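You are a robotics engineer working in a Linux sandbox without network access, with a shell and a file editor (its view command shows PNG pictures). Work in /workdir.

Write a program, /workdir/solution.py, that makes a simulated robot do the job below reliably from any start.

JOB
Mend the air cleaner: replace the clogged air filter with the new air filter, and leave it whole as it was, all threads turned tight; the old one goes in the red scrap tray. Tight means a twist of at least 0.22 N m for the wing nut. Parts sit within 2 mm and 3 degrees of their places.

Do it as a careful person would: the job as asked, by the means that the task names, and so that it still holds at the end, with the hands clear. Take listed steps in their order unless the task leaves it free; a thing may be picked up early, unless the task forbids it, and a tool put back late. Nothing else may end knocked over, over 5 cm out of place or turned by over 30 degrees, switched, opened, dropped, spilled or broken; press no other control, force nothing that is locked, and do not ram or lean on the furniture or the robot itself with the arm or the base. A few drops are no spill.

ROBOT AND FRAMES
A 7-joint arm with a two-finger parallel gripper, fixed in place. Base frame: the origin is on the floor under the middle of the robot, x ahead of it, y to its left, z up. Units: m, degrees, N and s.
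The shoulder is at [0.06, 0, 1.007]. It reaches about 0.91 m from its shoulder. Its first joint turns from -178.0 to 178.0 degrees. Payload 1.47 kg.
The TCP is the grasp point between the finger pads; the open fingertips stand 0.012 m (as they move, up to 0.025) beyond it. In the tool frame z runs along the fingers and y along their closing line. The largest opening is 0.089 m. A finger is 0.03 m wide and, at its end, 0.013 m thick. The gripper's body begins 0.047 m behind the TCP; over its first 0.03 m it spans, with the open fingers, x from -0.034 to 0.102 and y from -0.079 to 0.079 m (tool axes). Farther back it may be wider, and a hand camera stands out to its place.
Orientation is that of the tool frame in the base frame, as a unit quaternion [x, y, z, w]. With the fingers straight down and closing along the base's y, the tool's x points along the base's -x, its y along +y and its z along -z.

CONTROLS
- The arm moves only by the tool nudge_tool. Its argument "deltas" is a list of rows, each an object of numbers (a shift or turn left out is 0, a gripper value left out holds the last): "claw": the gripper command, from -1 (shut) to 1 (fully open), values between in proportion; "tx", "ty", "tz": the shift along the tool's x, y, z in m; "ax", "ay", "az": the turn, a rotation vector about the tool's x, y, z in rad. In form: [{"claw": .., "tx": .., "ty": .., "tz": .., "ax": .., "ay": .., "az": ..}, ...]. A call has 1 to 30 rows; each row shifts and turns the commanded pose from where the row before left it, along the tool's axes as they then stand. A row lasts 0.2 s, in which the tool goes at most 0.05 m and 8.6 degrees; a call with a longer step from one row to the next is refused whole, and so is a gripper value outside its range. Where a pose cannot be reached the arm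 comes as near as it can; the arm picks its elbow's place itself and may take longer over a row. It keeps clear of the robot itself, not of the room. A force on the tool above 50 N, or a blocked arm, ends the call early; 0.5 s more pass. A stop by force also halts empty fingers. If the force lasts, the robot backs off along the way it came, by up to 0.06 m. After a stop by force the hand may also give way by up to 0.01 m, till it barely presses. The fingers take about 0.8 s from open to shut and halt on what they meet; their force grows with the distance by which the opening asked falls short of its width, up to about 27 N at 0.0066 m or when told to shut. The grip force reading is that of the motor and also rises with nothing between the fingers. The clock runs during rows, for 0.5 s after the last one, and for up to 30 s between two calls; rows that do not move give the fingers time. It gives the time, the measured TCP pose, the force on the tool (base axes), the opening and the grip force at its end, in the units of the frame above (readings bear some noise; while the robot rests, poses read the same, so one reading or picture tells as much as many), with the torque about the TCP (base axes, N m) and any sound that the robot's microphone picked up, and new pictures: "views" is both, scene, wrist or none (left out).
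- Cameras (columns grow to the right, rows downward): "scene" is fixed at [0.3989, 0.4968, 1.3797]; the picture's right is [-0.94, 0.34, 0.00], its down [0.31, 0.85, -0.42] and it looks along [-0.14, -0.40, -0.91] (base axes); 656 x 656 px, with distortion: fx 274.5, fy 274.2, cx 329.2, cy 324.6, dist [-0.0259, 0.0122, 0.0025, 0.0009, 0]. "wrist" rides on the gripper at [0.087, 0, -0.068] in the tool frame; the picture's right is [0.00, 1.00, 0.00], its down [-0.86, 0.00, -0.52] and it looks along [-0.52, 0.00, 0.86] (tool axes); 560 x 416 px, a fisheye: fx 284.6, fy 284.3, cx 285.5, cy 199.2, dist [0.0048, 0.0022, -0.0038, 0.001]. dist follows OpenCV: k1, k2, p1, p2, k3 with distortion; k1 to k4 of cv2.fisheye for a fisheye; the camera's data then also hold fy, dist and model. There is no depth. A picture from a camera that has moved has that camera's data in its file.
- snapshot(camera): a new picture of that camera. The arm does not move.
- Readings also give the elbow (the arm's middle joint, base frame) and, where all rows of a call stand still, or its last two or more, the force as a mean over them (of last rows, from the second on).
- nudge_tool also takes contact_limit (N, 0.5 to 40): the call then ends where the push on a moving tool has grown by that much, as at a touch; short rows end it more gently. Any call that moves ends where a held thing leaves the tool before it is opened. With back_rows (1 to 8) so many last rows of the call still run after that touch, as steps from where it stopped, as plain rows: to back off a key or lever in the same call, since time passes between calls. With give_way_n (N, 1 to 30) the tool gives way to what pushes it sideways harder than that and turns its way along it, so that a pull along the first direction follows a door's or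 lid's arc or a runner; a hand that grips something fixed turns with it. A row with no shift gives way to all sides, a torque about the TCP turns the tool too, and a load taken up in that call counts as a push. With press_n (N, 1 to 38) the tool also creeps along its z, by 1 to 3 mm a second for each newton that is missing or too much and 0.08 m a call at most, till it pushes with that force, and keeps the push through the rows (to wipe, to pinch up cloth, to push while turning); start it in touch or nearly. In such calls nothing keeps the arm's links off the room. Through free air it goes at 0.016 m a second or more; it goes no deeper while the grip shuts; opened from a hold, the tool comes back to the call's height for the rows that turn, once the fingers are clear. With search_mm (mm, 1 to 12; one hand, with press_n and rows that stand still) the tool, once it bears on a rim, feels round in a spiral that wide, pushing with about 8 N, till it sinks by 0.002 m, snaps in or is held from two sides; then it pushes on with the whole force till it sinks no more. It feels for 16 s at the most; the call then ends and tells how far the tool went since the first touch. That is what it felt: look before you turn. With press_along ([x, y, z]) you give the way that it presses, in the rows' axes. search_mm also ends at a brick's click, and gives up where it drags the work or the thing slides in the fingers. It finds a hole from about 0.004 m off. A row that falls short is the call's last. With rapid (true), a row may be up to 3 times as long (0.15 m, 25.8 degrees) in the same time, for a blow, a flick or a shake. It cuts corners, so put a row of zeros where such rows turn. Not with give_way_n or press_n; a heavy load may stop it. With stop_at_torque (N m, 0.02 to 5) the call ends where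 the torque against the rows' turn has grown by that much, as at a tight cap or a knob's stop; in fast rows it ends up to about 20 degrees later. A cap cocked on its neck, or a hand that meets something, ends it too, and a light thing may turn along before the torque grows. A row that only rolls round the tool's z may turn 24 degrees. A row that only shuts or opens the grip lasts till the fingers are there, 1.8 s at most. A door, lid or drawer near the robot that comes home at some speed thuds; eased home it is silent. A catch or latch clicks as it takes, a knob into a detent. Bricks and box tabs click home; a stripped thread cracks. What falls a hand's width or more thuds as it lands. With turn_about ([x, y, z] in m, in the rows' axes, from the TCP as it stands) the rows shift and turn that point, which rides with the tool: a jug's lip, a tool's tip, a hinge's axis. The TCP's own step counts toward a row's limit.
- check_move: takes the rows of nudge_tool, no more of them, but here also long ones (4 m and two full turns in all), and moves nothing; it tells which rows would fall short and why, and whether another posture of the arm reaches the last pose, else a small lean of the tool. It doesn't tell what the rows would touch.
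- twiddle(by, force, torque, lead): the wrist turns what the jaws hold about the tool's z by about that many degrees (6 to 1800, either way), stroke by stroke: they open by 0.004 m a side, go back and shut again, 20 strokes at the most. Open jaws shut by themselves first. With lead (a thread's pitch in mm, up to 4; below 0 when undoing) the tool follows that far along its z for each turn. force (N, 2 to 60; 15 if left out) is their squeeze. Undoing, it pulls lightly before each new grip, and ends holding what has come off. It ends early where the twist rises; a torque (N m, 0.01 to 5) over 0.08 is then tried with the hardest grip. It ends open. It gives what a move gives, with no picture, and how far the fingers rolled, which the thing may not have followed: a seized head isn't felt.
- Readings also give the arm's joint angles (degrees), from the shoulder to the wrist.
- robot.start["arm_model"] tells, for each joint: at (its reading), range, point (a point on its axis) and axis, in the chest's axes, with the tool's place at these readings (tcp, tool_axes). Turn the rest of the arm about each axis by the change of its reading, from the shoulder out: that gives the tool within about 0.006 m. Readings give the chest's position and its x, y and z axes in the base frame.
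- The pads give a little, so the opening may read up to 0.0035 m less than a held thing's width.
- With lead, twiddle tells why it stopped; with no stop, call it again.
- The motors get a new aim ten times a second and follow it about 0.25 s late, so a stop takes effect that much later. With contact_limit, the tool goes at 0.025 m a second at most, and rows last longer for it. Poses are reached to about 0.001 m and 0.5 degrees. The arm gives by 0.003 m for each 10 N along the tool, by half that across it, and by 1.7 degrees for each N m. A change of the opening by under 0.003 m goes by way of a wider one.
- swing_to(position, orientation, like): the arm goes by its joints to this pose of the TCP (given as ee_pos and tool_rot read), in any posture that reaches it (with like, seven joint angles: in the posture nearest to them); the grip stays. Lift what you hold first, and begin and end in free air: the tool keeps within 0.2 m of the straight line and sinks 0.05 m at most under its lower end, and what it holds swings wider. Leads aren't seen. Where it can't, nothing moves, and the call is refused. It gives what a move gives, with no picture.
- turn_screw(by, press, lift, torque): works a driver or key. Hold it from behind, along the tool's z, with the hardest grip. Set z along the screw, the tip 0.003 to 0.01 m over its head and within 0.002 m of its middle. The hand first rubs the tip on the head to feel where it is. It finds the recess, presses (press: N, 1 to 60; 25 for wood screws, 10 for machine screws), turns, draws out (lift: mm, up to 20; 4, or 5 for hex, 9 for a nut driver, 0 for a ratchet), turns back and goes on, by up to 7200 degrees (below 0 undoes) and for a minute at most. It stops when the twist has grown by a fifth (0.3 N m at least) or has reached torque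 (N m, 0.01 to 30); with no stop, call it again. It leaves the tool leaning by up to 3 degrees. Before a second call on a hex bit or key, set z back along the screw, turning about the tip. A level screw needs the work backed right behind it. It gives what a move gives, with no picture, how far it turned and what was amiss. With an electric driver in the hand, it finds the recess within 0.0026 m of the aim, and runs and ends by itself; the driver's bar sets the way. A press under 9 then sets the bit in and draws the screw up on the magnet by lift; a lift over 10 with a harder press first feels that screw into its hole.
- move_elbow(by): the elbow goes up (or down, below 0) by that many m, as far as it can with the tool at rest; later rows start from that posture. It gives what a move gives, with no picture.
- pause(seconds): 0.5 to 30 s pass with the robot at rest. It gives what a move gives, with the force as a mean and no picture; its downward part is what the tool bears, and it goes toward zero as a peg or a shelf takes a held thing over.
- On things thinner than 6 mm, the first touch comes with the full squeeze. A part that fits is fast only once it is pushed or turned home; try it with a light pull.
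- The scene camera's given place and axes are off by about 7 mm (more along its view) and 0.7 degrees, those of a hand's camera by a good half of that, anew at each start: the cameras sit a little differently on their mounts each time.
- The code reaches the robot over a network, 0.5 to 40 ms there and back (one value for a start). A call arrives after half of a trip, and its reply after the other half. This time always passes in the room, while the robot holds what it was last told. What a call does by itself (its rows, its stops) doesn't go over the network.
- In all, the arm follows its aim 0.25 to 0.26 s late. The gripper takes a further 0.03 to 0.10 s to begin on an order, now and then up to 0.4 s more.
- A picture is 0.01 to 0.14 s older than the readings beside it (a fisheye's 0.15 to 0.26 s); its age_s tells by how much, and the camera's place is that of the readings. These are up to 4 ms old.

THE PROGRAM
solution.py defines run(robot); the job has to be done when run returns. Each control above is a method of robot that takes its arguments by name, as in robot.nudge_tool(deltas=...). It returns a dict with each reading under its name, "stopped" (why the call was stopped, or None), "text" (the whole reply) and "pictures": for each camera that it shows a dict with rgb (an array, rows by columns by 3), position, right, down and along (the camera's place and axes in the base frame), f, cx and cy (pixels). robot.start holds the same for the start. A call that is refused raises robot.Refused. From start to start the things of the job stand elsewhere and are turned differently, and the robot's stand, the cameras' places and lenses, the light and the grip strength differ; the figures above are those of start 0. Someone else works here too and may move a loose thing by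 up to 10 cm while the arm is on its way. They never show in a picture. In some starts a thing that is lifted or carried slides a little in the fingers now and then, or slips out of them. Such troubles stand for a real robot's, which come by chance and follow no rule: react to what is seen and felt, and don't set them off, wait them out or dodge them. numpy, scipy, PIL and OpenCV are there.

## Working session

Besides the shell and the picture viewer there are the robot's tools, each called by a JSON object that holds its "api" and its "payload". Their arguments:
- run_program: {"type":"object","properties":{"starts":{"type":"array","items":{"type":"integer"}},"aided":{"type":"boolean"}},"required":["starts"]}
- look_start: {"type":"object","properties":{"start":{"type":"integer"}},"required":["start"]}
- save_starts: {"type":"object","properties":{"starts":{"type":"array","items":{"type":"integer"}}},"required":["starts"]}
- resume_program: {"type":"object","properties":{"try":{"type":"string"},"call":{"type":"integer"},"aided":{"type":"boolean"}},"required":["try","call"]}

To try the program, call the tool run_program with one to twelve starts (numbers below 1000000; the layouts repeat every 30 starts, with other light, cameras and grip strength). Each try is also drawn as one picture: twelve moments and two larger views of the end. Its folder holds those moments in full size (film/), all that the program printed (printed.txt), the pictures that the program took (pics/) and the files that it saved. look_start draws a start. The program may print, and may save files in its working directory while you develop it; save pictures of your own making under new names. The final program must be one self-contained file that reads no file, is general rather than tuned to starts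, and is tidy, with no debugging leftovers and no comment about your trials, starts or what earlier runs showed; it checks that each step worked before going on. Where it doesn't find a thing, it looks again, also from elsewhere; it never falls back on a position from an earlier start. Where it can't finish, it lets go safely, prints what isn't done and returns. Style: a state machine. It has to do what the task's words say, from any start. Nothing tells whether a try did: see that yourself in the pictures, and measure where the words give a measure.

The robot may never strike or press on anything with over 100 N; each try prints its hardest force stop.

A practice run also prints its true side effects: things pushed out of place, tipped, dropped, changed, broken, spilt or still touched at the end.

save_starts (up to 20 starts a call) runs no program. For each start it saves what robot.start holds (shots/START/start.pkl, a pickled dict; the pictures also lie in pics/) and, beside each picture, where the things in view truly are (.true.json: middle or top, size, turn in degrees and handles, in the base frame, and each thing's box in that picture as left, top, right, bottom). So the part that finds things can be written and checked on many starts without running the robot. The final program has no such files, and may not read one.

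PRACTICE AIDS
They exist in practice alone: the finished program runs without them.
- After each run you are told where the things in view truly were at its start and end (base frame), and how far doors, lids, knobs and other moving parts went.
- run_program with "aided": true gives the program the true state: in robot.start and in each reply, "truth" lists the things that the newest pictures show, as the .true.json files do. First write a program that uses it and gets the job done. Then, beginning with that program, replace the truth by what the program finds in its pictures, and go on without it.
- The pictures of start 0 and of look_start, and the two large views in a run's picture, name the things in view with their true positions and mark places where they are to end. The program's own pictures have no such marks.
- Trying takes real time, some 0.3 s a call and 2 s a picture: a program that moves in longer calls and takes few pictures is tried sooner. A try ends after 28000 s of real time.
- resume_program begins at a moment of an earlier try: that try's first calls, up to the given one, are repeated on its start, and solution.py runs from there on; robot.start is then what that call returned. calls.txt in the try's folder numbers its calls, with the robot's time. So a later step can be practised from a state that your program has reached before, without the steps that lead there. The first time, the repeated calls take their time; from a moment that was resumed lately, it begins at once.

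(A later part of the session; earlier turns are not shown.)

```bash
cd /workdir; cat src/20_find.py src/25_fallen.py src/30_bench.py
```

```text
# ---------------------------------------------------------------- finding things

def peaks(view, votes, z, middle, half, cell, shape, yaws=(0.0,), count=3, apart=0.03):
    """The best places of a flat shape at height z, as (score, place, yaw).

    votes is an image from 0 to 1; shape(x, y) gives masks, each with the weight of its mean vote.
    """
    grid, stencil = Grid(middle, half, cell), Grid((0, 0), 0.125, cell)
    points = grid.points(z)
    seen = view.shows(points).astype(np.float32)
    level = np.dstack([view.sample(votes, points) * seen, seen])

    def mean_vote(mask):
        total, share = cv2.split(cv2.filter2D(level, -1, mask / mask.sum(), borderType=cv2.BORDER_CONSTANT))
        return total / np.maximum(share, 0.5)

    scores = []
    for yaw in yaws:
        local = stencil.points(0.0) @ turn(UP, yaw)
        scores.append(sum(weight * mean_vote(mask) for weight, mask in shape(local[..., 0], local[..., 1])))
    best, which = np.max(scores, 0), np.argmax(scores, 0)
    found = []
    for _ in range(count):
        row, column = np.unravel_index(np.argmax(best), best.shape)
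        found.append((float(best[row, column]), grid.place(column, row, BENCH_Z), float(yaws[which[row, column]])))
        best[np.hypot(grid.x - grid.x[row, column], grid.y - grid.y[row, column]) < apart] = -1
    return found


def tray_shape(x, y):
    out = np.maximum(abs(x) - TRAY_X, abs(y) - TRAY_Y)
    return (1.0, out < 0), (-0.6, (out > 0.003) & (out < 0.02))


def plate_shape(x, y):
    out = np.maximum(abs(x) - PLATE_X, abs(y) - PLATE_Y)
    return (1.0, (out < 0) & (out > -0.015)), (-1.0, (out > 0) & (out < 0.015)), (-0.3, np.hypot(x, y) < 0.03)


def ring_shape(x, y):
    r = np.hypot(x, y)
    return (1.0, (r > FILTER_BORE) & (r < FILTER_R)), (-0.5, r < FILTER_BORE - 0.003), (-0.5, abs(r - FILTER_R - 0.005) < 0.004)


def hole_shape(x, y):
    r = np.hypot(x, y)
    return (1.0, r < 0.003), (-4.0, (r > 0.006) & (r < 0.015))


def nut_shape(x, y):
    r = np.hypot(x, y)
    wings = (r < WING_R) & (abs(y) < 0.003)
    return (0.8, r < HUB_R), (0.3, wings), (-1.0, (r > HUB_R + 0.005) & (r < WING_R) & (abs(y) > 0.006)), (-2.0, abs(r - WING_R - 0.009) < 0.004)


def find_trays(view, middle, half, count=1):
    return peaks(view, view.red, BENCH_Z + TRAY_H - 0.004, middle, half, 0.005, tray_shape, np.arange(0, 180, 6.0), count, 0.15)


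def standing(z):
    return lambda values, view, part: (turn(UP, values[2]), at(values, z))


def best_standing(view, part, guesses, z, least):
    """Of the guesses (x, y, yaw), refined, the one whose outline agrees best, if by at least that share."""
    fits = [fit(standing(z), [(view, part)], guess, [0.01, 0.01, 15], (8, 4, 2)) for guess in guesses]
    pose, agrees = max(fits, key=lambda f: f[1], default=(None, 0.0))
    return pose if agrees >= least else None


def find_cleaner(view, tray):
    """The cleaner's place and yaw, with its plate's long side toward the tray."""
    guesses = []
    for _, place, yaw in peaks(view, view.blue, BENCH_Z + PLATE_H, tray, 0.4, 0.003, plate_shape, np.arange(0, 180, 4.0)):
        toward = azimuth(tray - place)
        if 0.12 < flat(place, tray) < 0.34:
            guesses += [[place[0], place[1], toward + wrap(yaw + side - toward, 180)] for side in (0, 90)]
    return best_standing(view, PLATE, guesses, BENCH_Z, 0.5)


def find_part(kind, view, bench, around, half):
    """The place and yaw of a thing that stands on the bench near a point, or None."""
    if kind is SCRAP_TRAY:
        score, place, yaw = find_trays(view, around, half)[0]
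        corners = box((-TRAY_X, TRAY_X), (-TRAY_Y, TRAY_Y), [TRAY_H]) @ turn(UP, yaw).T + place
        return np.array([place[0], place[1], yaw]) if score > 0.8 and view.shows(corners).sum() >= 3 else None
    if kind is WING_NUT:
        spots = peaks(view, view.brass, BENCH_Z + HUB_H, around, half, 0.002, nut_shape, np.arange(0, 180, 15.0), 4)
    elif kind is LID:
        spots = peaks(view, view.dark, BENCH_Z + COVER_H, around, half, 0.0015, hole_shape, count=5)
    else:
        spots = peaks(view, view.red, BENCH_Z + FILTER_H, around, half, 0.002, ring_shape)
    guesses = [[place[0], place[1], yaw] for score, place, yaw in spots if score > 0.25 and bench.holds(place)]
    return best_standing(view, kind.traces, guesses, BENCH_Z, kind.least)


def find_standing(kind, views, bench, around):
    """The place and yaw of a part that stands on the bench, if two of the views agree on it."""
    poses = [find_part(kind, view, bench, around, 0.2) for view in views]
    return next((a for a, b in combinations([pose for pose in poses if pose is not None], 2) if flat(a, b) < 0.004), None)


def find_on_axis(kind, view, axis):
    """The height and the yaw at which a part shows on the cleaner's axis, or None."""
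    def place(values, *_):
        return turn(UP, values[1]), at(axis + values[2] * view.axes[:, 0], values[0])

    starts = product([0.003], range(0, 180, 30)) if kind is WING_NUT else product((0, 0.008, 0.018), [0])
    traces = kind.traces[:1] if kind.traces is FILTER else kind.traces
    fits = [fit(place, [(view, traces)], [kind.seat + up, yaw, 0], [0.004, 15, 0.0005], (8, 4, 2)) for up, yaw in starts]
    values, agrees = max(fits, key=lambda f: f[1])
    return values[:2] if agrees > 0.5 and abs(values[2]) < 0.002 else None


def blobs(views, bench, around, radius, count=3):
    """The places in space where the views agree best on a marked patch of about that radius."""
    grid = Grid(around, 0.35, 0.005)
    ground = grid.points(BENCH_Z)
    ground = ground[bench.holds(ground) & (pick(np.float32(bench.strangers()), bench.grid.index(ground)) < 0.5)]
    points = (ground + np.arange(0.005, 0.15, 0.005)[:, None, None] * UP).reshape(-1, 3)
    score = np.zeros(len(points))
    for view in views:
        size = view.focal[0] * radius / 0.3
        patch = cv2.GaussianBlur(view.marks, (0, 0), 0.6 * size) - cv2.GaussianBlur(view.marks, (0, 0), 1.5 * size)
        score += np.sqrt(np.maximum(view.sample(patch, points), 0))
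    score /= 1 + (np.linalg.norm((points - around)[:, :2], axis=1) / 0.3) ** 2
    found = []
    for _ in range(count):
        found.append(points[np.argmax(score)])
        score[np.linalg.norm(points - found[-1], axis=1) < radius + 0.02] = 0
    return found


def attitudes(kind):
    """Turns that cover the ways in which a part can lie."""
    tilts = (0, 45, 90) if kind.traces is FILTER else (0, 45, 90, 135, 180)
    spins = (0, 45, 90, 135) if kind is WING_NUT else (0,)
    return [turn(heading(az), tilt) @ turn(UP, spin)
            for tilt in tilts for az in (range(0, 360, 45) if tilt % 180 else (0,)) for spin in spins]


def squared(rot):
    """The nearest turn that leaves a part's axis plumb or level."""
    tilt = np.degrees(np.arccos(np.clip(rot[2, 2], -1, 1)))
    return turn(heading(azimuth(rot[:, 2]) + 90), -wrap(tilt, 90)) @ rot


def likeness(kind, views, rot, middle):
    """How well the marks fill the part's outline in that pose and end at it. One of several views may be blocked."""
    total = shown = 0.0
    for view in views:
        points, tangents = Trace("marks", kind.shape).seen(view, rot, middle - rot @ kind.middle)
        if len(points) > 8:
            uv, normal = across(view, points, tangents)
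            depth = np.array([1.0, 2.0, 4.0])[:, None, None] * normal
            total += (pick(view.marks, uv - depth) - pick(view.marks, uv + depth)).sum() / (3 * max(len(points), 30))
            shown += min(len(points) / 30, 1)
    return total / max(shown, 0.75 * len(views))


def find_fallen(kind, views, bench, around):
    """The turn and the foot of a part that lies anyhow near a point, or None."""
    for view in views:
        bench.mark(kind, view)
    sights = [(view, (Trace("marks", kind.shape),)) for view in views]

    def lowered(rot, middle):
        return rot, at(middle, BENCH_Z - (body @ rot[2]).min())

    def refined(rot, middle, reaches, on_bench=False, tilting=0.4):
        def pose(values):
            free = Rotation.from_rotvec(values[3:]).as_matrix() @ rot, values[:3]
            return lowered(*free) if on_bench else free

        def place(values, *_):
            turned_to, middle = pose(values)
            return turned_to, middle - turned_to @ kind.middle

        return pose(fit(place, sights, [*middle, 0, 0, 0], [0.01] * 3 + [tilting, tilting, 0.4], reaches)[0])

    def merit(rot, middle):
        corners = body @ rot.T + middle
        return likeness(kind, views, rot, middle) - 8 * abs(min(max(room(corners).min(), 0), corners[:, 2].min() - BENCH_Z))

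    def ranked(poses, count):
        return sorted(poses, key=lambda pose: -merit(*pose))[:count]

    room, body = bench.room(bench.footprints(bench.solids(kind))), np.vstack(kind.shape) - kind.middle
    radius, reach = (0.01, 5) if kind is WING_NUT else (kind.radius, 12)
    poses = []
    for middle in blobs(views, bench, around, radius):
        poses += ranked([(rot, middle) for rot in attitudes(kind)], 10)
        poses += ranked([lowered(rot, middle) for rot in attitudes(kind)], 4)
    poses = ranked([refined(*pose, (reach, reach, reach / 2)) for pose in poses], 5)
    free = ranked([refined(*pose, (reach / 2, 3, 2), on_bench) for pose in poses for on_bench in (False, True)], 1)[0]
    level = refined(squared(free[0]), free[1], (reach / 2, 3, 2), True, tilting=0.0)
    rot, middle = level if level[0][:, 2] @ free[0][:, 2] > 0.94 and merit(*level) > merit(*free) - 0.05 else free
    return rot, middle - rot @ kind.middle, merit(rot, middle)


# ---------------------------------------------------------------- the bench

class Bench:
    """A chart of the bench around the cleaner: where it is bare, and what stands in the hand's way."""

    CELL = 0.005
    BOARD_SLOPE, BOARD_H, BOARD_BACK, STRANGER_H = 2.0, 0.27, 0.36, 0.135

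    def __init__(self, axis, yaw):
        self.grid = Grid(axis, 0.48, self.CELL, yaw)
        self.points = self.grid.points(BENCH_Z)
        self.like, self.unlike = np.zeros((2, *self.grid.x.shape))
        self.things = {}

    def put(self, name, solids, pose):
        self.things[name] = [solid @ turn(UP, pose[2]).T + at(pose, BENCH_Z) for solid in solids]

    def solids(self, but=None):
        return [solid for name, solids in self.things.items() if name != but for solid in solids]

    def tint(self, view):
        """The picture's tint and its brightness as a third channel, counted from those of the bench."""
        x, y = self.grid.x, self.grid.y
        known = self.bare() if self.like.any() else (np.hypot(x, y) < 0.14) & (y < 0.06)
        points = self.points[known]
        points = points[view.shows(points, self.solids())]
        tint = np.dstack([view.tint, np.log(view.rgb[..., 1] + 8.0)])
        usual = np.median(view.sample(tint, points) if len(points) else tint.reshape(-1, 3), 0)
        return cv2.GaussianBlur(tint, (0, 0), 1.5) - usual

    def mark(self, kind, view):
        """Gives the view an image of the patches that have the colour of a part."""
        red, blue, light = np.moveaxis(self.tint(view), -1, 0)
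        if kind is WING_NUT:
            view.marks = view.brass * view.beside(self.things.get(NEW_FILTER, []))
        elif kind is NEW_FILTER:
            view.marks = np.maximum(view.brass, view.red * view.beside(self.things[SCRAP_TRAY])) * ramp(light, -1.0, -0.6)
        elif kind is OLD_FILTER:
            brown = ramp(red, 0.08, 0.16) * ramp(-red, -0.8, -0.65) * ramp(blue, -0.45, -0.3) * ramp(0.6 * red - light, 0.22, 0.45)
            view.marks = without_lines(brown, 5)
        else:
            grey = ramp(blue, 0.025, 0.06) * ramp(-blue, -0.3, -0.2) * ramp(-red, -0.14, -0.08) * ramp(light, -1.0, -0.7)
            view.marks = without_lines(grey, 9)

    def chart(self, views):
        tints = [self.tint(view) for view in views]
        self.like, self.unlike = np.zeros((2, *self.grid.x.shape))
        for view, tint in zip(views, tints):
            seen = view.shows(self.points, self.solids())
            seen &= np.linalg.norm(view.project(self.points) - view.middle, axis=-1) < 0.95 * view.focal[0]
            red, blue, _ = np.moveaxis(view.sample(tint, self.points), -1, 0)
            like = (abs(red + 0.8 * blue) < 0.04 + 0.1 * np.maximum(red - blue, 0)) & (abs(red - blue - 0.12) < 0.2)
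            self.like += seen & like
            self.unlike += seen & ~like

    def bare(self):
        bare = ndimage.median_filter(self.like > 0.7 * self.unlike, 3)
        labels = ndimage.label(ndimage.binary_opening(bare, iterations=2))[0]
        return ndimage.binary_propagation(labels == np.argmax(np.bincount(labels[labels > 0])), mask=bare)

    def top(self):
        """The cells of the bench's top, bare or not."""
        cells = np.argwhere(self.bare())[:, ::-1].astype(np.int32)
        return cv2.fillConvexPoly(np.zeros(self.like.shape, np.uint8), cv2.convexHull(cells), 1) > 0

    def holds(self, places):
        """Whether places lie over the open bench, the cleaner or the tray."""
        own = self.bare() | (self.footprints(self.solids()) > 0)
        near = ndimage.distance_transform_edt(~own) * self.CELL < 0.045
        return pick((near & self.top()).astype(np.float32), self.grid.index(places)) > 0.5

    def footprints(self, solids):
        heights = np.zeros(self.like.shape)
        for solid in solids:
            corners = cv2.convexHull(np.round(self.grid.index(solid) * 16).astype(np.int32))
            mask = cv2.fillConvexPoly(np.zeros(heights.shape, np.uint8), corners, 1, shift=4)
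            heights = np.maximum(heights, mask * (solid[:, 2].max() - BENCH_Z))
        return heights

    def unknown(self):
        return ndimage.binary_opening((self.unlike > 0) & ~self.bare(), iterations=2)

    def strangers(self):
        """The cells around things on the bench that belong to other work."""
        return ndimage.binary_dilation(self.unknown() & self.top() & (self.grid.x < -0.3), iterations=5)

    def heights(self, but=None):
        """How high things stand in each cell. Unknown ground behind the cleaner counts as a leaning board."""
        behind = self.unknown() & (self.grid.y > 0.07) & (self.grid.y < self.BOARD_BACK)
        board = behind * np.minimum(np.cumsum(behind, 0) * self.CELL * self.BOARD_SLOPE, self.BOARD_H)
        return np.maximum.reduce([board, self.strangers() * self.STRANGER_H, self.footprints(self.solids(but))])

    def room(self, heights):
        """A function that gives the distance of points from things of these heights; inside of one it is below zero."""
        free = (np.arange(70) + 0.5) * self.CELL > heights[..., None]
        distance = np.where(free, ndimage.distance_transform_edt(free) - 0.5, 0.5 - ndimage.distance_transform_cdt(~free)) * self.CELL

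        def measure(points):
            cells = np.concatenate([self.grid.index(points)[..., ::-1], (points[..., 2:] - BENCH_Z) / self.CELL - 0.5], -1)
            return ndimage.map_coordinates(distance, np.moveaxis(cells, -1, 0), order=1, mode="nearest")
        return measure

    def free_spots(self, radius, but=None):
        """Places where a disc of that radius stands on bare bench, and the margin around it at each."""
        free = self.bare() & (self.heights(but) == 0)
        margin = (ndimage.distance_transform_edt(free) - 0.5) * self.CELL - radius
        near = (np.hypot(self.grid.x, self.grid.y) < 0.3) & (self.grid.y < 0.08)
        chosen = ((margin > 0.003) & near)[::2, ::2]
        return self.points[::2, ::2][chosen], margin[::2, ::2][chosen]
```

```bash
cd /workdir; cat src/50_arm.py
```

```text
# ---------------------------------------------------------------- the arm

WRIST_BACK, WRIST_SIDE = 0.247, 0.076
UPPER_ARM, FOREARM, FOREARM_R, ELBOW_BULGE = 0.298, 0.351, 0.05, 0.045
EASY_SPAN, FULL_SPAN = 0.620, 0.634
MAX_ROLL = 145.0


class Trouble(Exception):
    """A step did not work as planned."""


class Slip(Trouble):
    """A held part has left the fingers."""


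PALM = np.vstack([box(np.linspace(-0.034, 0.102, 7), np.linspace(-0.079, 0.079, 7), [-0.047]), box([0.12], (-0.03, 0.03), [-0.06]),
                  *(ring(0.06, z, 8)[0] for z in (-0.13, -0.2, -0.26))])


def finger_points(gap):
    """Points on the open fingers, in the tool's axes."""
    return np.vstack([box((-0.015, 0.0, 0.015), (-gap / 2 - out, gap / 2 + out), [z])
                      for out, z in ((0.0, tips(gap)), (0.013, tips(gap)), (0.018, 0.0), (0.04, -0.025))])


class Arm:
    """Moves given as a point, the azimuth of the camera's side of the hand, and a lean toward that side."""

    def __init__(self, robot):
        self.robot = robot
        self.now = robot.start
        self.mount = np.zeros(6)
        self.shoulder = np.array(robot.start["chest position"]) + robot.start["arm_model"]["point"][1]

    @property
    def pos(self):
        return np.array(self.now["ee_pos"], float)

    @property
    def rot(self):
        return Rotation.from_quat(self.now["tool_rot"]).as_matrix()

    @property
    def az(self):
        return azimuth(self.rot[:, 1]) + 90.0

    @property
    def lean(self):
        return float(np.degrees(np.arcsin(self.rot[2, 0])))

    @property
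    def gap(self):
        return self.now["finger_gap"]

    def bearing(self, point):
        v = np.asarray(point)[..., :2] - self.shoulder[:2]
        return np.degrees(np.arctan2(v[..., 1], v[..., 0]))

    def roll_at(self, point, az):
        """About the reading of the last joint in this pose."""
        return wrap(self.bearing(point) - az)

    def wrist(self, point, az, lean):
        """Where the wrist is in this pose."""
        axis = down(az, lean)[:, 2]
        v = self.shoulder - point
        return point - WRIST_BACK * axis + WRIST_SIDE * unit(v - (v @ axis)[..., None] * axis)

    def span(self, point, az, lean):
        return np.linalg.norm(self.wrist(point, az, lean) - self.shoulder, axis=-1)

    def links(self, point, az, lean):
        """Points along the forearm in this pose, with the elbow up, and under the bulge of the elbow."""
        wrist = self.wrist(point, az, lean)
        back, span = unit(self.shoulder - wrist), self.span(point, az, lean)[..., None]
        cosine = np.clip((FOREARM ** 2 + span ** 2 - UPPER_ARM ** 2) / (2 * FOREARM * span), -1, 1)
        elbow = wrist + FOREARM * (cosine * back + np.sqrt(1 - cosine ** 2) * unit(UP - back[..., 2:] * back))
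        return np.stack([wrist + part * (elbow - wrist) for part in np.linspace(0, 0.75, 7)]
                        + [elbow + part * (self.shoulder - elbow) - ELBOW_BULGE * UP for part in (0, 0.2)], -2)

    def least_lean(self, point, az):
        leans = sorted(np.arange(-30.0, 31.0, 2.0), key=abs)
        return min(leans, key=lambda lean: max(self.span(point, az, lean), FULL_SPAN))

    def within_reach(self, point, az, lean):
        """The point, drawn toward the shoulder as far as the arm needs."""
        for _ in range(100):
            if self.span(point, az, lean) <= FULL_SPAN:
                break
            point = point - 0.003 * heading(self.bearing(point))
        return point

    def call(self, control, **arguments):
        self.now = getattr(self.robot, control)(**arguments)
        return self.now["stopped"]

    def rows(self, rows, **options):
        for first in range(0, len(rows), 30):
            stopped = self.call("nudge_tool", deltas=rows[first:first + 30], **options)
            if stopped and "left the tool" in stopped:
                raise Slip("a part slipped out of the fingers")
            if stopped:
                return stopped
        return None

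    def turn_to(self, point, az):
        """The change of azimuth to this pose that keeps the last joint in its range."""
        roll = self.roll_at(self.pos, self.az)
        roll += 360 * round((self.now["joint angles"][6] - roll) / 360)
        if abs(wrap(az - self.az)) < 8:
            return wrap(az - self.az)
        return wrap(self.bearing(point) - self.bearing(self.pos)) - (self.roll_at(point, az) - roll)

    def line(self, point, az, lean, step):
        start, az0, lean0, change = self.pos, self.az, self.lean, self.turn_to(point, az)
        count = int(max(np.linalg.norm(point - start) / step, np.hypot(change, lean - lean0) / 7.5)) + 1
        rows, here, rot = [], start, self.rot
        for part in np.arange(1, count + 1) / count:
            there, angles = start + (point - start) * part, (az0 + change * part, lean0 + (lean - lean0) * part)
            if part < 1 and np.hypot(change, lean - lean0) > 10:
                there = self.within_reach(there, *angles)
            aim = down(*angles)
            values = np.r_[rot.T @ (there - here), Rotation.from_matrix(rot.T @ aim).as_rotvec()]
            rows.append(dict(zip(("tx", "ty", "tz", "ax", "ay", "az"), map(float, values))))
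            here, rot = there, aim
        return rows

    def go(self, point, az=None, lean=None, step=0.03):
        """Goes in a straight line through free air."""
        az, lean = self.az if az is None else az, self.lean if lean is None else lean
        for _ in range(2):
            stopped = self.rows(self.line(point, az, lean, step) + [{}] * 2)
            if stopped:
                raise Trouble(stopped)
            if np.linalg.norm(self.pos - point) < 0.006 and abs(wrap(self.az - az)) < 3:
                return
        raise Trouble("the arm fell short of its aim")

    def settle(self, point, az, lean, within=0.0006):
        """Goes to a pose nearby and takes up the play of the joints with small shifts."""
        if np.linalg.norm(self.pos - point) > 0.002 or max(abs(wrap(self.az - az)), abs(self.lean - lean)) > 0.7:
            self.go(point, az, lean)
        for _ in range(4):
            if flat(self.pos, point) < within and abs(self.pos[2] - point[2]) < within + 0.0003:
                return
            shift = 0.6 * self.rot.T @ (point - self.pos)
            self.rows([dict(zip(("tx", "ty", "tz"), map(float, shift))), {}, {}])

    def feel(self, point, az, lean, force, step=0.002):
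        """Goes slowly toward a point and tells whether it met something on the way."""
        return bool(self.rows(self.line(point, az, lean, step), contact_limit=force))

    def roll(self, deg, step=22.5, **options):
        """Rolls the hand, clockwise from above."""
        count = int(np.ceil(abs(deg) / step))
        return self.rows([{"az": float(np.radians(deg) / count)}] * count + [{}], **options)

    def swing(self, point, az, lean):
        """Goes by the joints into a posture with the elbow up."""
        like = [self.bearing(point), 10, 0, 85, 0, 85, self.roll_at(point, az)]
        stopped = self.call("swing_to", position=[float(v) for v in point], like=[float(v) for v in like],
                            orientation=[float(v) for v in Rotation.from_matrix(down(az, lean)).as_quat()])
        if stopped:
            raise Trouble(stopped)

    def open(self, gap):
        self.rows([{"claw": 2 * gap / FULL_GAP - 1}, {}])

    def shut(self):
        self.rows([{"claw": -1.0}, {}, {}])

    def weight(self):
        """The mean downward force on the tool at rest."""
        self.call("pause", seconds=0.5)
        return -self.now.get("mean force", self.now["contact_force"])[2]

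    def twist(self):
        """The mean torque against a clockwise roll."""
        readings = []
        for _ in range(4):
            self.call("pause", seconds=0.5)
            readings.append(self.now["ft_torque"][2])
        return float(np.mean(readings))

    def look(self):
        """A picture of the hand's camera, taken once the arm is at rest."""
        self.call("nudge_tool", deltas=[{}], views="wrist")
        half = self.gap / 2
        hand = [box((-0.04, 0.05), (-0.08, 0.08), (-0.06, -0.047))]
        for side in (-1, 1):
            hand.append(box((-0.016, 0.016), (side * (half - 0.001), side * (half + 0.016)), (-0.03, tips(self.gap) + 0.001)))
            hand.append(box((-0.02, 0.02), (side * (half + 0.004), side * (half + 0.04)), (-0.047, -0.018)))
        return View(self.now["pictures"]["wrist"], self.mount, [solid @ self.rot.T + self.pos for solid in hand])
```

```bash
cd /workdir; cat src/60_hands.py
```

```text
# ---------------------------------------------------------------- handling the parts

AZIMUTHS = np.arange(0.0, 360.0, 15.0)
LEANS = (0, 5, -5, 10, -10, 15, 20, 25, 30, 35, 40, 45, 50)
WIDE_LEANS = np.arange(-55.0, 81.0, 5.0)
SEARCH = [np.zeros(3)] + [radius * heading(deg) for radius, gap in ((0.0015, 60), (0.003, 45)) for deg in range(0, 360, gap)]


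@dataclass
class Hold:
    """A part in the fingers."""

    kind: Kind
    grip: Grip
    foot: np.ndarray            # in the tool's axes
    lean: float                 # that of the hand when the part is upright
    fallen: bool = False        # taken up as it lay
    bias: np.ndarray = 0.0      # the camera's error in foot and lean

    def base(self, lean):
        """The point under the part's middle and level with its lowest point, in the tool's axes, at a lean of the hand."""
        upright, up = down(0, self.lean), down(0, lean)[2]
        corners = (np.vstack(self.kind.solids) - self.kind.middle) @ upright
        return self.foot + self.kind.middle @ upright + up * (corners @ up).min()


def comfort(clear):
    """What the room around the hand is worth."""
    return np.minimum(clear, 0.025) + 3 * np.minimum(clear, 0.008)


def cramp(clear):
    """What it costs that the middle of the arm's links comes so near to something."""
    return np.where(clear > FOREARM_R - 0.015, 2 * np.maximum(FOREARM_R + 0.005 - clear, 0), np.inf)


class Handler:
    """Finds, picks, carries, sets down and inserts the parts around the cleaner."""

    def __init__(self, arm, axis, bench):
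        self.arm, self.axis, self.bench = arm, axis, bench
        self.places = {}
        self.hold = None
        self.tried = []         # the poses at the grasps and the free places that have not led on

    def note(self, kind, pose):
        self.places[kind] = pose
        self.bench.put(kind, kind.solids, pose)

    def tried_near(self, places):
        return sum(np.linalg.norm((places - point)[..., :2], axis=-1) < 0.035 for point, _ in self.tried)

    def review(self, view, but=None):
        """Follows the things on the bench that someone has moved, and tells whether there were any."""
        moved = False
        for kind, pose in list(self.places.items()):
            if kind is not but and kind in self.bench.things:
                seen = find_part(kind, view, self.bench, pose, 0.16)
                if seen is not None and flat(seen, pose) > (0.035 if kind is SCRAP_TRAY else 0.01):
                    self.note(kind, seen)
                    moved = True
        return moved

    def stance(self, kind, feet, bonus=0.0, azimuths=AZIMUTHS):
        """Of these places and azimuths, the one that leaves the hand most room with least lean: foot, az, lean."""
        arm, hold, room = self.arm, self.hold, self.bench.room(self.bench.heights(kind))
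        hand = np.vstack([PALM, finger_points((hold.grip if hold else kind.grip).opening)])
        over, bonus = at(self.axis, CARRY_Z), np.broadcast_to(bonus, len(feet))
        fallen = hold is not None and hold.fallen
        best = (-np.inf, None)
        if fallen:
            leans = sorted((kind.toll(hold.lean, lean), lean) for lean in WIDE_LEANS)
        else:
            leans = [(0.0, hold.lean)] if hold else [(abs(lean) * (0.01 if kind is WING_NUT else 0.0006), lean) for lean in LEANS]
        for cost, lean in leans:
            for az in azimuths:
                tcp = self.tcp_for(feet, az, lean) if hold else feet + kind.grip.offset(az, lean)
                roll = arm.roll_at(tcp, az)
                score = bonus - cost - 0.00003 * abs(roll) - 0.0005 * max(abs(lean) - 35, 0) * abs(np.sin(np.radians(roll)))
                fine = (abs(roll) <= MAX_ROLL) & (arm.span(tcp, az, lean) <= EASY_SPAN) & (score + comfort(1.0) > best[0])
                fine &= tcp[:, 2] + (PALM @ down(az, lean)[2]).min() > BENCH_Z + 0.006
                if kind is not WING_NUT and not fallen:
                    fine &= (abs(arm.roll_at(over, az)) <= MAX_ROLL) & (abs(arm.roll_at(over, az) - roll) < 90)
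                    fine &= arm.span(over, az, lean) <= FULL_SPAN
                if fine.any():
                    score = score[fine] + comfort(room(tcp[fine][:, None] + hand @ down(az, lean).T).min(1))
                    score -= cramp(room(arm.links(tcp[fine], az, lean)).min(1))
                    if score.max() > best[0]:
                        best = (score.max(), (feet[fine][np.argmax(score)], az, lean))
        if best[1] is None:
            raise Trouble(f"the hand cannot get at a place for the {kind.name}")
        return best[1]

    def parking(self, kind):
        """A free place that is near the cleaner and in easy reach, with no other part under the way to it."""
        spots, margins = self.bench.free_spots(kind.radius, kind)
        if not len(spots):
            raise Trouble(f"no room for the {kind.name}")
        far = np.linalg.norm((spots - self.axis)[:, :2], axis=1)
        strain = np.maximum(self.arm.span(spots + kind.grip.offset(0, 0), 0, 0) - EASY_SPAN + 0.015, 0)
        margins = np.minimum(margins, 0.07 if self.hold and self.hold.fallen else 0.02) - 0.05 * self.tried_near(spots)
        for other in {NEW_FILTER, LID} & set(self.bench.things) - {kind}:
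            way = self.axis + np.linspace(0, 1, 15)[:, None, None] * (spots - self.axis)
            passing = np.linalg.norm((way - self.places[other])[..., :2], axis=-1).min(0)
            margins -= 0.4 * np.maximum(kind.radius + other.radius - passing, 0)
        return self.stance(kind, spots, margins - 0.04 * far - (3.0 if kind is WING_NUT else 0.2) * strain)

    def cruise(self):
        """The height at which the hand crosses the bench."""
        return CARRY_Z + (0.025 if self.hold and self.hold.fallen else 0.0)

    def in_front(self, point, z):
        """A point at that height, brought forward from the board to the cleaner's line."""
        back = self.bench.grid.rot[:, 1]
        return at(point - back * max((at(point, 0) - self.axis) @ back, 0.0), z)

    def go(self, point, az, lean):
        self.keep()
        self.arm.go(self.arm.within_reach(point, az, lean), az, lean)

    def rise(self):
        """Goes up, warily until the fingers are clear of what is around them."""
        arm = self.arm
        clear = max(arm.pos[2] + 0.025, STUD_TOP + 0.03 if flat(arm.pos, self.axis) < 0.04 else 0.0)
        if clear < self.cruise() - 0.015 and arm.feel(at(arm.pos, clear), arm.az, arm.lean, 12.0, step=0.005):
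            raise Trouble("the hand is held back")
        if arm.pos[2] < self.cruise() - 0.005:
            self.go(at(arm.pos, self.cruise()), arm.az, arm.lean)

    def travel(self, point, az, lean):
        """Goes up, across with little lean and warily down to a point. Wide turns are made away from the board."""
        arm, z = self.arm, self.cruise()
        if flat(point, arm.pos) > 0.015 or abs(arm.turn_to(point, az)) > 25 or abs(lean - arm.lean) > 3:
            self.rise()
            slight = np.clip(lean, -30, 35)
            if abs(arm.lean) > 37:
                self.go(arm.pos, arm.az, np.clip(arm.lean, -30, 35))
            if abs(arm.turn_to(point, az)) > 25:
                place = self.in_front(max(arm.pos, point, key=lambda end: flat(end, self.axis)) if self.hold else self.axis, z)
                if flat(arm.pos, place) > 0.03:
                    self.go(place, arm.az, arm.lean)
                self.go(place, az, slight)
            for leg in sorted({slight, lean}, key=abs):
                self.go(at(point, max(z, point[2])), az, leg)
        self.keep()
        if point[2] < min(arm.pos[2], z) - 0.01:
            if arm.feel(point, az, lean, 5.0, step=0.005):
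                raise Trouble("something is in the hand's way")
        elif np.linalg.norm(point - arm.pos) > 0.003 or abs(wrap(az - arm.az)) > 2:
            arm.go(point, az, lean)

    def view_from(self, place):
        """A picture from over a place, the hand turned the way that has room."""
        point = self.in_front(at(place, 0), self.cruise())
        az = self.arm.az if abs(self.arm.roll_at(point, self.arm.az)) < 100 else self.arm.bearing(point)
        lean = self.arm.least_lean(point, az)
        self.travel(self.arm.within_reach(point, az, lean), az, lean)
        return self.check_hold() if self.hold else self.arm.look()

    def lookouts(self, kind):
        """The place where a thing last was, then places along the bench."""
        along = self.bench.grid.rot[:, 0]
        last = [at(self.places[kind], 0)] if kind in self.places else []
        return last + [self.axis + shift * along for shift in (-0.12, 0.12, 0.0, -0.26, 0.3)]

    def locate(self, kind):
        """Looks for a thing that stands on the bench."""
        for place in self.lookouts(kind):
            pose = find_part(kind, self.view_from(place), self.bench, place, 0.25)
            if pose is not None:
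                self.note(kind, pose)
                return pose
        raise Trouble(f"the {kind.name} does not stand in sight")

    def look_round(self, place):
        """Pictures of a place from three sides."""
        arm, views = self.arm, []
        point = self.in_front(place, CARRY_Z + 0.025)
        for roll in sorted((-75, 0, 75), reverse=bool(arm.roll_at(arm.pos, arm.az) > 0)):
            az = arm.bearing(point) - roll
            lean = arm.least_lean(point, az)
            (self.go if views else self.travel)(arm.within_reach(point, az, lean), az, lean)
            views.append(arm.look())
        return views

    def search(self, kind):
        """Looks for a lost part, however it lies; gives its turn, its foot and whether it stands on the bench."""
        for place in self.lookouts(kind):
            for _ in range(2):
                views = self.look_round(place)
                self.review(views[1], kind)
                pose = find_standing(kind, views, self.bench, place)
                if pose is not None and not self.tried_near(pose):
                    self.note(kind, pose)
                    return turn(UP, pose[2]), at(pose, BENCH_Z), True
                rot, foot, merit = find_fallen(kind, views, self.bench, place)
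                near, place = flat(foot + rot @ kind.middle, place) < 0.06, foot + rot @ kind.middle
                if merit > 0.4 and near:
                    self.places[kind] = place
                    return rot, foot, False
                if merit < 0.2:
                    break
        raise Trouble(f"the {kind.name} is not in sight")

    def pick(self, kind):
        """Picks a standing part off the bench, looking again on the way down."""
        arm, pose = self.arm, self.places[kind]
        for attempt in range(6):
            azimuths = pose[2] + np.array([0.0, 180.0]) if kind is WING_NUT else AZIMUTHS
            foot, az, lean = self.stance(kind, at(pose, BENCH_Z)[None], azimuths=azimuths)
            for height in (0.11, 0.045):
                self.travel(arm.within_reach(foot + kind.grip.offset(az, lean) + height * UP, az, lean), az, lean)
                view = arm.look()
                seen = find_part(kind, view, self.bench, pose, 0.15)
                if seen is None:
                    pose = self.locate(kind)
                    break
                turned_by = wrap(seen[2] - az, 180) if kind is WING_NUT else 0
                moved, pose, foot = flat(seen, pose), seen, at(seen, BENCH_Z)
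                self.note(kind, pose)
                if moved > 0.012 or abs(turned_by) > 12 or (height > 0.1 and attempt < 2 and self.review(view, kind)):
                    break
                az += turned_by
            else:
                return self.grasp(kind, foot, az, lean)
        raise Trouble(f"the {kind.name} does not stay in place")

    def grasp(self, kind, foot, az, lean):
        """Takes a standing part by its usual grip and lifts it."""
        arm, grip = self.arm, kind.grip
        tcp = foot + grip.offset(az, lean)
        self.tried.append((tcp, down(az, lean)))
        self.travel(tcp + 0.04 * UP, az, lean)
        arm.open(grip.opening)
        arm.settle(tcp + 0.028 * UP, az, lean, 0.001)
        if arm.feel(tcp, az, lean, 3.0, step=0.004):
            raise Trouble(f"the fingers struck something at the {kind.name}")
        arm.settle(tcp, az, lean)
        arm.shut()
        if abs(arm.gap - grip.width) > min(0.004, 0.6 * grip.width):
            raise Trouble(f"the fingers did not close on the {kind.name}")
        self.hold = Hold(kind, grip, arm.rot.T @ (foot - arm.pos) * [1, 0, 1], arm.lean)
        self.tried.clear()
        self.bench.things.pop(kind, None)
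        seen = self.sight_hold(arm.look())
        if seen is not None:
            self.hold.bias = seen - [*self.hold.foot, self.hold.lean]
        self.lift()

    def ways_to_hold(self, kind, rot, foot):
        """The grasps of a fallen part, each as its cost, its hold and the hand's point, azimuth and lean."""
        axis = rot[:, 2]
        first = azimuth(axis if abs(axis[2]) < 0.9 or kind is not WING_NUT else rot[:, 0])
        ends = [(axis, foot)] + [(-axis, foot + FILTER_H * axis)] * (kind.traces is FILTER)
        for (axis, foot), grip, az in product(ends, kind.grips, first + AZIMUTHS):
            closing = down(az)[:, 1]
            misfit = np.degrees(np.arcsin(abs(axis @ closing)) if grip.across is None else np.arccos(abs(rot[:, grip.across] @ closing)))
            tilt = np.degrees(np.arctan2(axis @ heading(az), axis[2]))
            for lean in WIDE_LEANS[WIDE_LEANS <= 55] if misfit <= grip.misfit else ():
                against = wrap(lean + tilt)
                if grip.leans[0] <= abs(against) <= grip.leans[1]:
                    height, pad = grip.meeting(against)
                    toll = min(kind.toll(against, after) for after in range(-30, 61, 5)) if misfit < 25 else 0.06
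                    cost = LEAN_COST * lean ** 2 + 0.0005 * misfit + toll
                    upright = against if misfit < 25 else lean
                    hold = Hold(kind, grip, pad - height * down(0, upright)[2], upright, fallen=True)
                    yield cost, hold, foot + height * axis - down(az, lean) @ pad, az, lean

    def rescue(self, kind, rot, foot):
        """Takes up a fallen part by the grasp that has most room and lets it be stood up best."""
        arm, room = self.arm, self.bench.room(self.bench.heights(kind))

        def clear(points):
            return min(room(points).min(), points[..., 2].min() - BENCH_Z)

        def worth(cost, hold, tcp, az, lean):
            hand = down(az, lean)
            path = tcp - np.array([0.0, 0.03, 0.065])[:, None, None] * hand[:, 2]
            if abs(arm.roll_at(tcp, az)) > MAX_ROLL or arm.span(tcp, az, lean) > FULL_SPAN:
                return -np.inf
            palm, fingers = clear(path + PALM @ hand.T), clear(path + finger_points(hold.grip.opening) @ hand.T)
            tried = sum(np.linalg.norm(tcp - point) < 0.015 and np.trace(hand.T @ turned_to) > 2.85 for point, turned_to in self.tried)
            cost += 0.05 * tried + cramp(clear(arm.links(tcp, az, lean)))
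            return comfort(palm) + 10 * min(fingers, 0.003) - cost if palm > 0.003 and fingers > -0.006 else -np.inf

        score, hold, tcp, az, lean = max(((worth(*way), *way[1:]) for way in self.ways_to_hold(kind, rot, foot)), key=lambda way: way[0])
        if score == -np.inf:
            raise Trouble(f"the hand cannot get at the {kind.name}")
        self.tried.append((tcp, down(az, lean)))
        ready = tcp - 0.065 * down(az, lean)[:, 2]
        arm.open(hold.grip.opening)
        self.travel(ready, az, lean)
        arm.settle(ready, az, lean, 0.001)
        if arm.feel(tcp, az, lean, 2.0, step=0.003) and np.linalg.norm(arm.pos - tcp) > 0.006:
            arm.feel(ready, az, lean, 10.0, step=0.005)
            raise Trouble(f"the fingers struck something at the {kind.name}")
        arm.shut()
        self.hold = hold
        self.bench.things.pop(kind, None)
        self.lift()

    def holding(self):
        return self.hold is not None and self.arm.gap > 0.4 * self.hold.grip.width

    def keep(self):
        if self.hold and not self.holding():
            raise Slip(f"the {self.hold.kind.name} is not in the fingers")

    def sight_hold(self, view):
        """The foot and the lean of the held part as its outline gives them, or None."""
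        arm, hold = self.arm, self.hold
        if hold.kind is WING_NUT or hold.fallen:
            return None

        def place(values, *_):
            return arm.rot @ down(0, values[3]).T, arm.pos + arm.rot @ values[:3]

        for slide in (0, 0.01, 0.02):
            guess = np.r_[hold.foot - slide * arm.rot[2], hold.lean] + hold.bias
            values, agrees = fit(place, [(view, hold.kind.traces)], guess, [0.004, 0.001, 0.004, 4], (10, 6, 3, 2))
            if agrees > hold.kind.least:
                return values
        return None

    def check_hold(self):
        """Makes sure that the part is still in the fingers and follows a slide; gives the picture."""
        arm, hold = self.arm, self.hold
        view = arm.look()
        self.keep()
        seen = self.sight_hold(view)
        if seen is not None:
            seen -= hold.bias
            if np.linalg.norm(seen[:3] - hold.foot) > 0.0012 or abs(seen[3] - hold.lean) > 1.5:
                hold.foot, hold.lean = seen[:3] * [1, 0, 1], seen[3]
        view.fingers += [solid @ (arm.rot @ down(0, hold.lean).T).T + self.foot() for solid in hold.kind.solids]
        return view

    def lift(self):
        self.rise()
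        self.check_hold()

    def tcp_for(self, foot, az, lean=None):
        lean = self.hold.lean if lean is None else lean
        return foot - down(az, lean) @ self.hold.base(lean)

    def foot(self):
        return self.arm.pos + self.arm.rot @ self.hold.foot

    def carry(self, foot, az, lean):
        """Brings the held part over a point; gives a picture."""
        tcp = self.tcp_for(foot, az, lean)
        self.travel(self.arm.within_reach(at(tcp, max(tcp[2], self.cruise())), az, lean), az, lean)
        return self.check_hold()

    def release(self):
        arm, hold = self.arm, self.hold
        self.places[hold.kind], self.hold = self.foot(), None
        arm.open(max(hold.grip.opening, 0.02))
        if hold.grip.beside:
            arm.feel(arm.pos - 0.07 * arm.rot[:, 2], arm.az, arm.lean, 10.0, step=0.005)
        self.rise()

    def lower(self):
        """Goes straight down until something bears the held part."""
        arm = self.arm
        if abs(arm.lean) > 37:
            self.travel(at(arm.pos, self.cruise()), arm.az, np.clip(arm.lean, -30, 35))
        arm.feel(at(arm.pos, self.tcp_for(at(arm.pos, BENCH_Z - 0.01), arm.az, arm.lean)[2]), arm.az, arm.lean, 2.0, step=0.004)

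    def withdraw(self):
        """Opens the fingers a little and takes the hand up."""
        if self.hold:
            self.places[self.hold.kind], self.hold = self.foot(), None
        self.arm.open(min(self.arm.gap + 0.015, FULL_GAP))
        self.rise()

    def set_down(self, foot, az, lean):
        """Lowers the held part until it bears, and lets go."""
        arm, name = self.arm, self.hold.kind.name
        self.travel(self.tcp_for(foot + 0.025 * UP, az, lean), az, lean)
        self.check_hold()
        lean = lean if self.hold.fallen else self.hold.lean
        tcp = self.tcp_for(foot, az, lean)
        if not arm.feel(tcp - 0.02 * UP, az, lean, 2.0):
            raise Trouble(f"the {name} did not touch down")
        if arm.pos[2] > tcp[2] + 0.015:
            raise Trouble(f"something is in the way of the {name}")
        self.release()

    def park(self):
        """Sets the held part down on a free place of the bench; gives that place."""
        for _ in range(4):
            foot, az, lean = self.parking(self.hold.kind)
            if not self.review(self.carry(foot, az, lean)):
                break
        self.tried.append((foot, down(az, lean)))
        self.set_down(foot, az, lean)
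        self.tried.pop()
        return np.array([foot[0], foot[1], az])

    def scrap(self):
        """Sets the held part down in the middle of the tray."""
        for _ in range(4):
            foot, az, lean = self.stance(self.hold.kind, at(self.places[SCRAP_TRAY], TRAY_FLOOR)[None])
            seen = find_part(SCRAP_TRAY, self.carry(foot, az, lean), self.bench, foot, 0.2)
            self.note(SCRAP_TRAY, self.locate(SCRAP_TRAY) if seen is None else seen)
            if flat(self.places[SCRAP_TRAY], foot) < 0.012:
                return self.set_down(foot, az, lean)
        raise Trouble("the scrap tray does not stay in place")

    def insert(self):
        """Lowers the held part over the stud to its seat, feeling round for the way in, and lets go."""
        arm, az, kind = self.arm, self.arm.az, self.hold.kind
        self.carry(at(self.axis, STUD_TOP + 0.02), az, self.hold.lean)
        arm.settle(self.tcp_for(at(self.axis, STUD_TOP + 0.02), az), az, self.hold.lean, 0.002)
        if arm.feel(self.tcp_for(at(self.axis, kind.seat + 0.028), az), az, self.hold.lean, 4.0, step=0.005):
            raise Trouble(f"the {kind.name} caught on the stud")
        for offset in SEARCH:
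            self.check_hold()
            arm.settle(self.tcp_for(at(self.axis + offset, kind.seat + 0.024), az), az, self.hold.lean)
            arm.feel(self.tcp_for(at(self.axis + offset, kind.seat - 0.004), az), az, self.hold.lean, 4.0)
            self.check_hold()
            if self.foot()[2] < kind.seat + 0.003:
                return self.release()
            arm.go(arm.pos + 0.012 * UP)
        raise Trouble(f"the {kind.name} does not go down on its seat")
```

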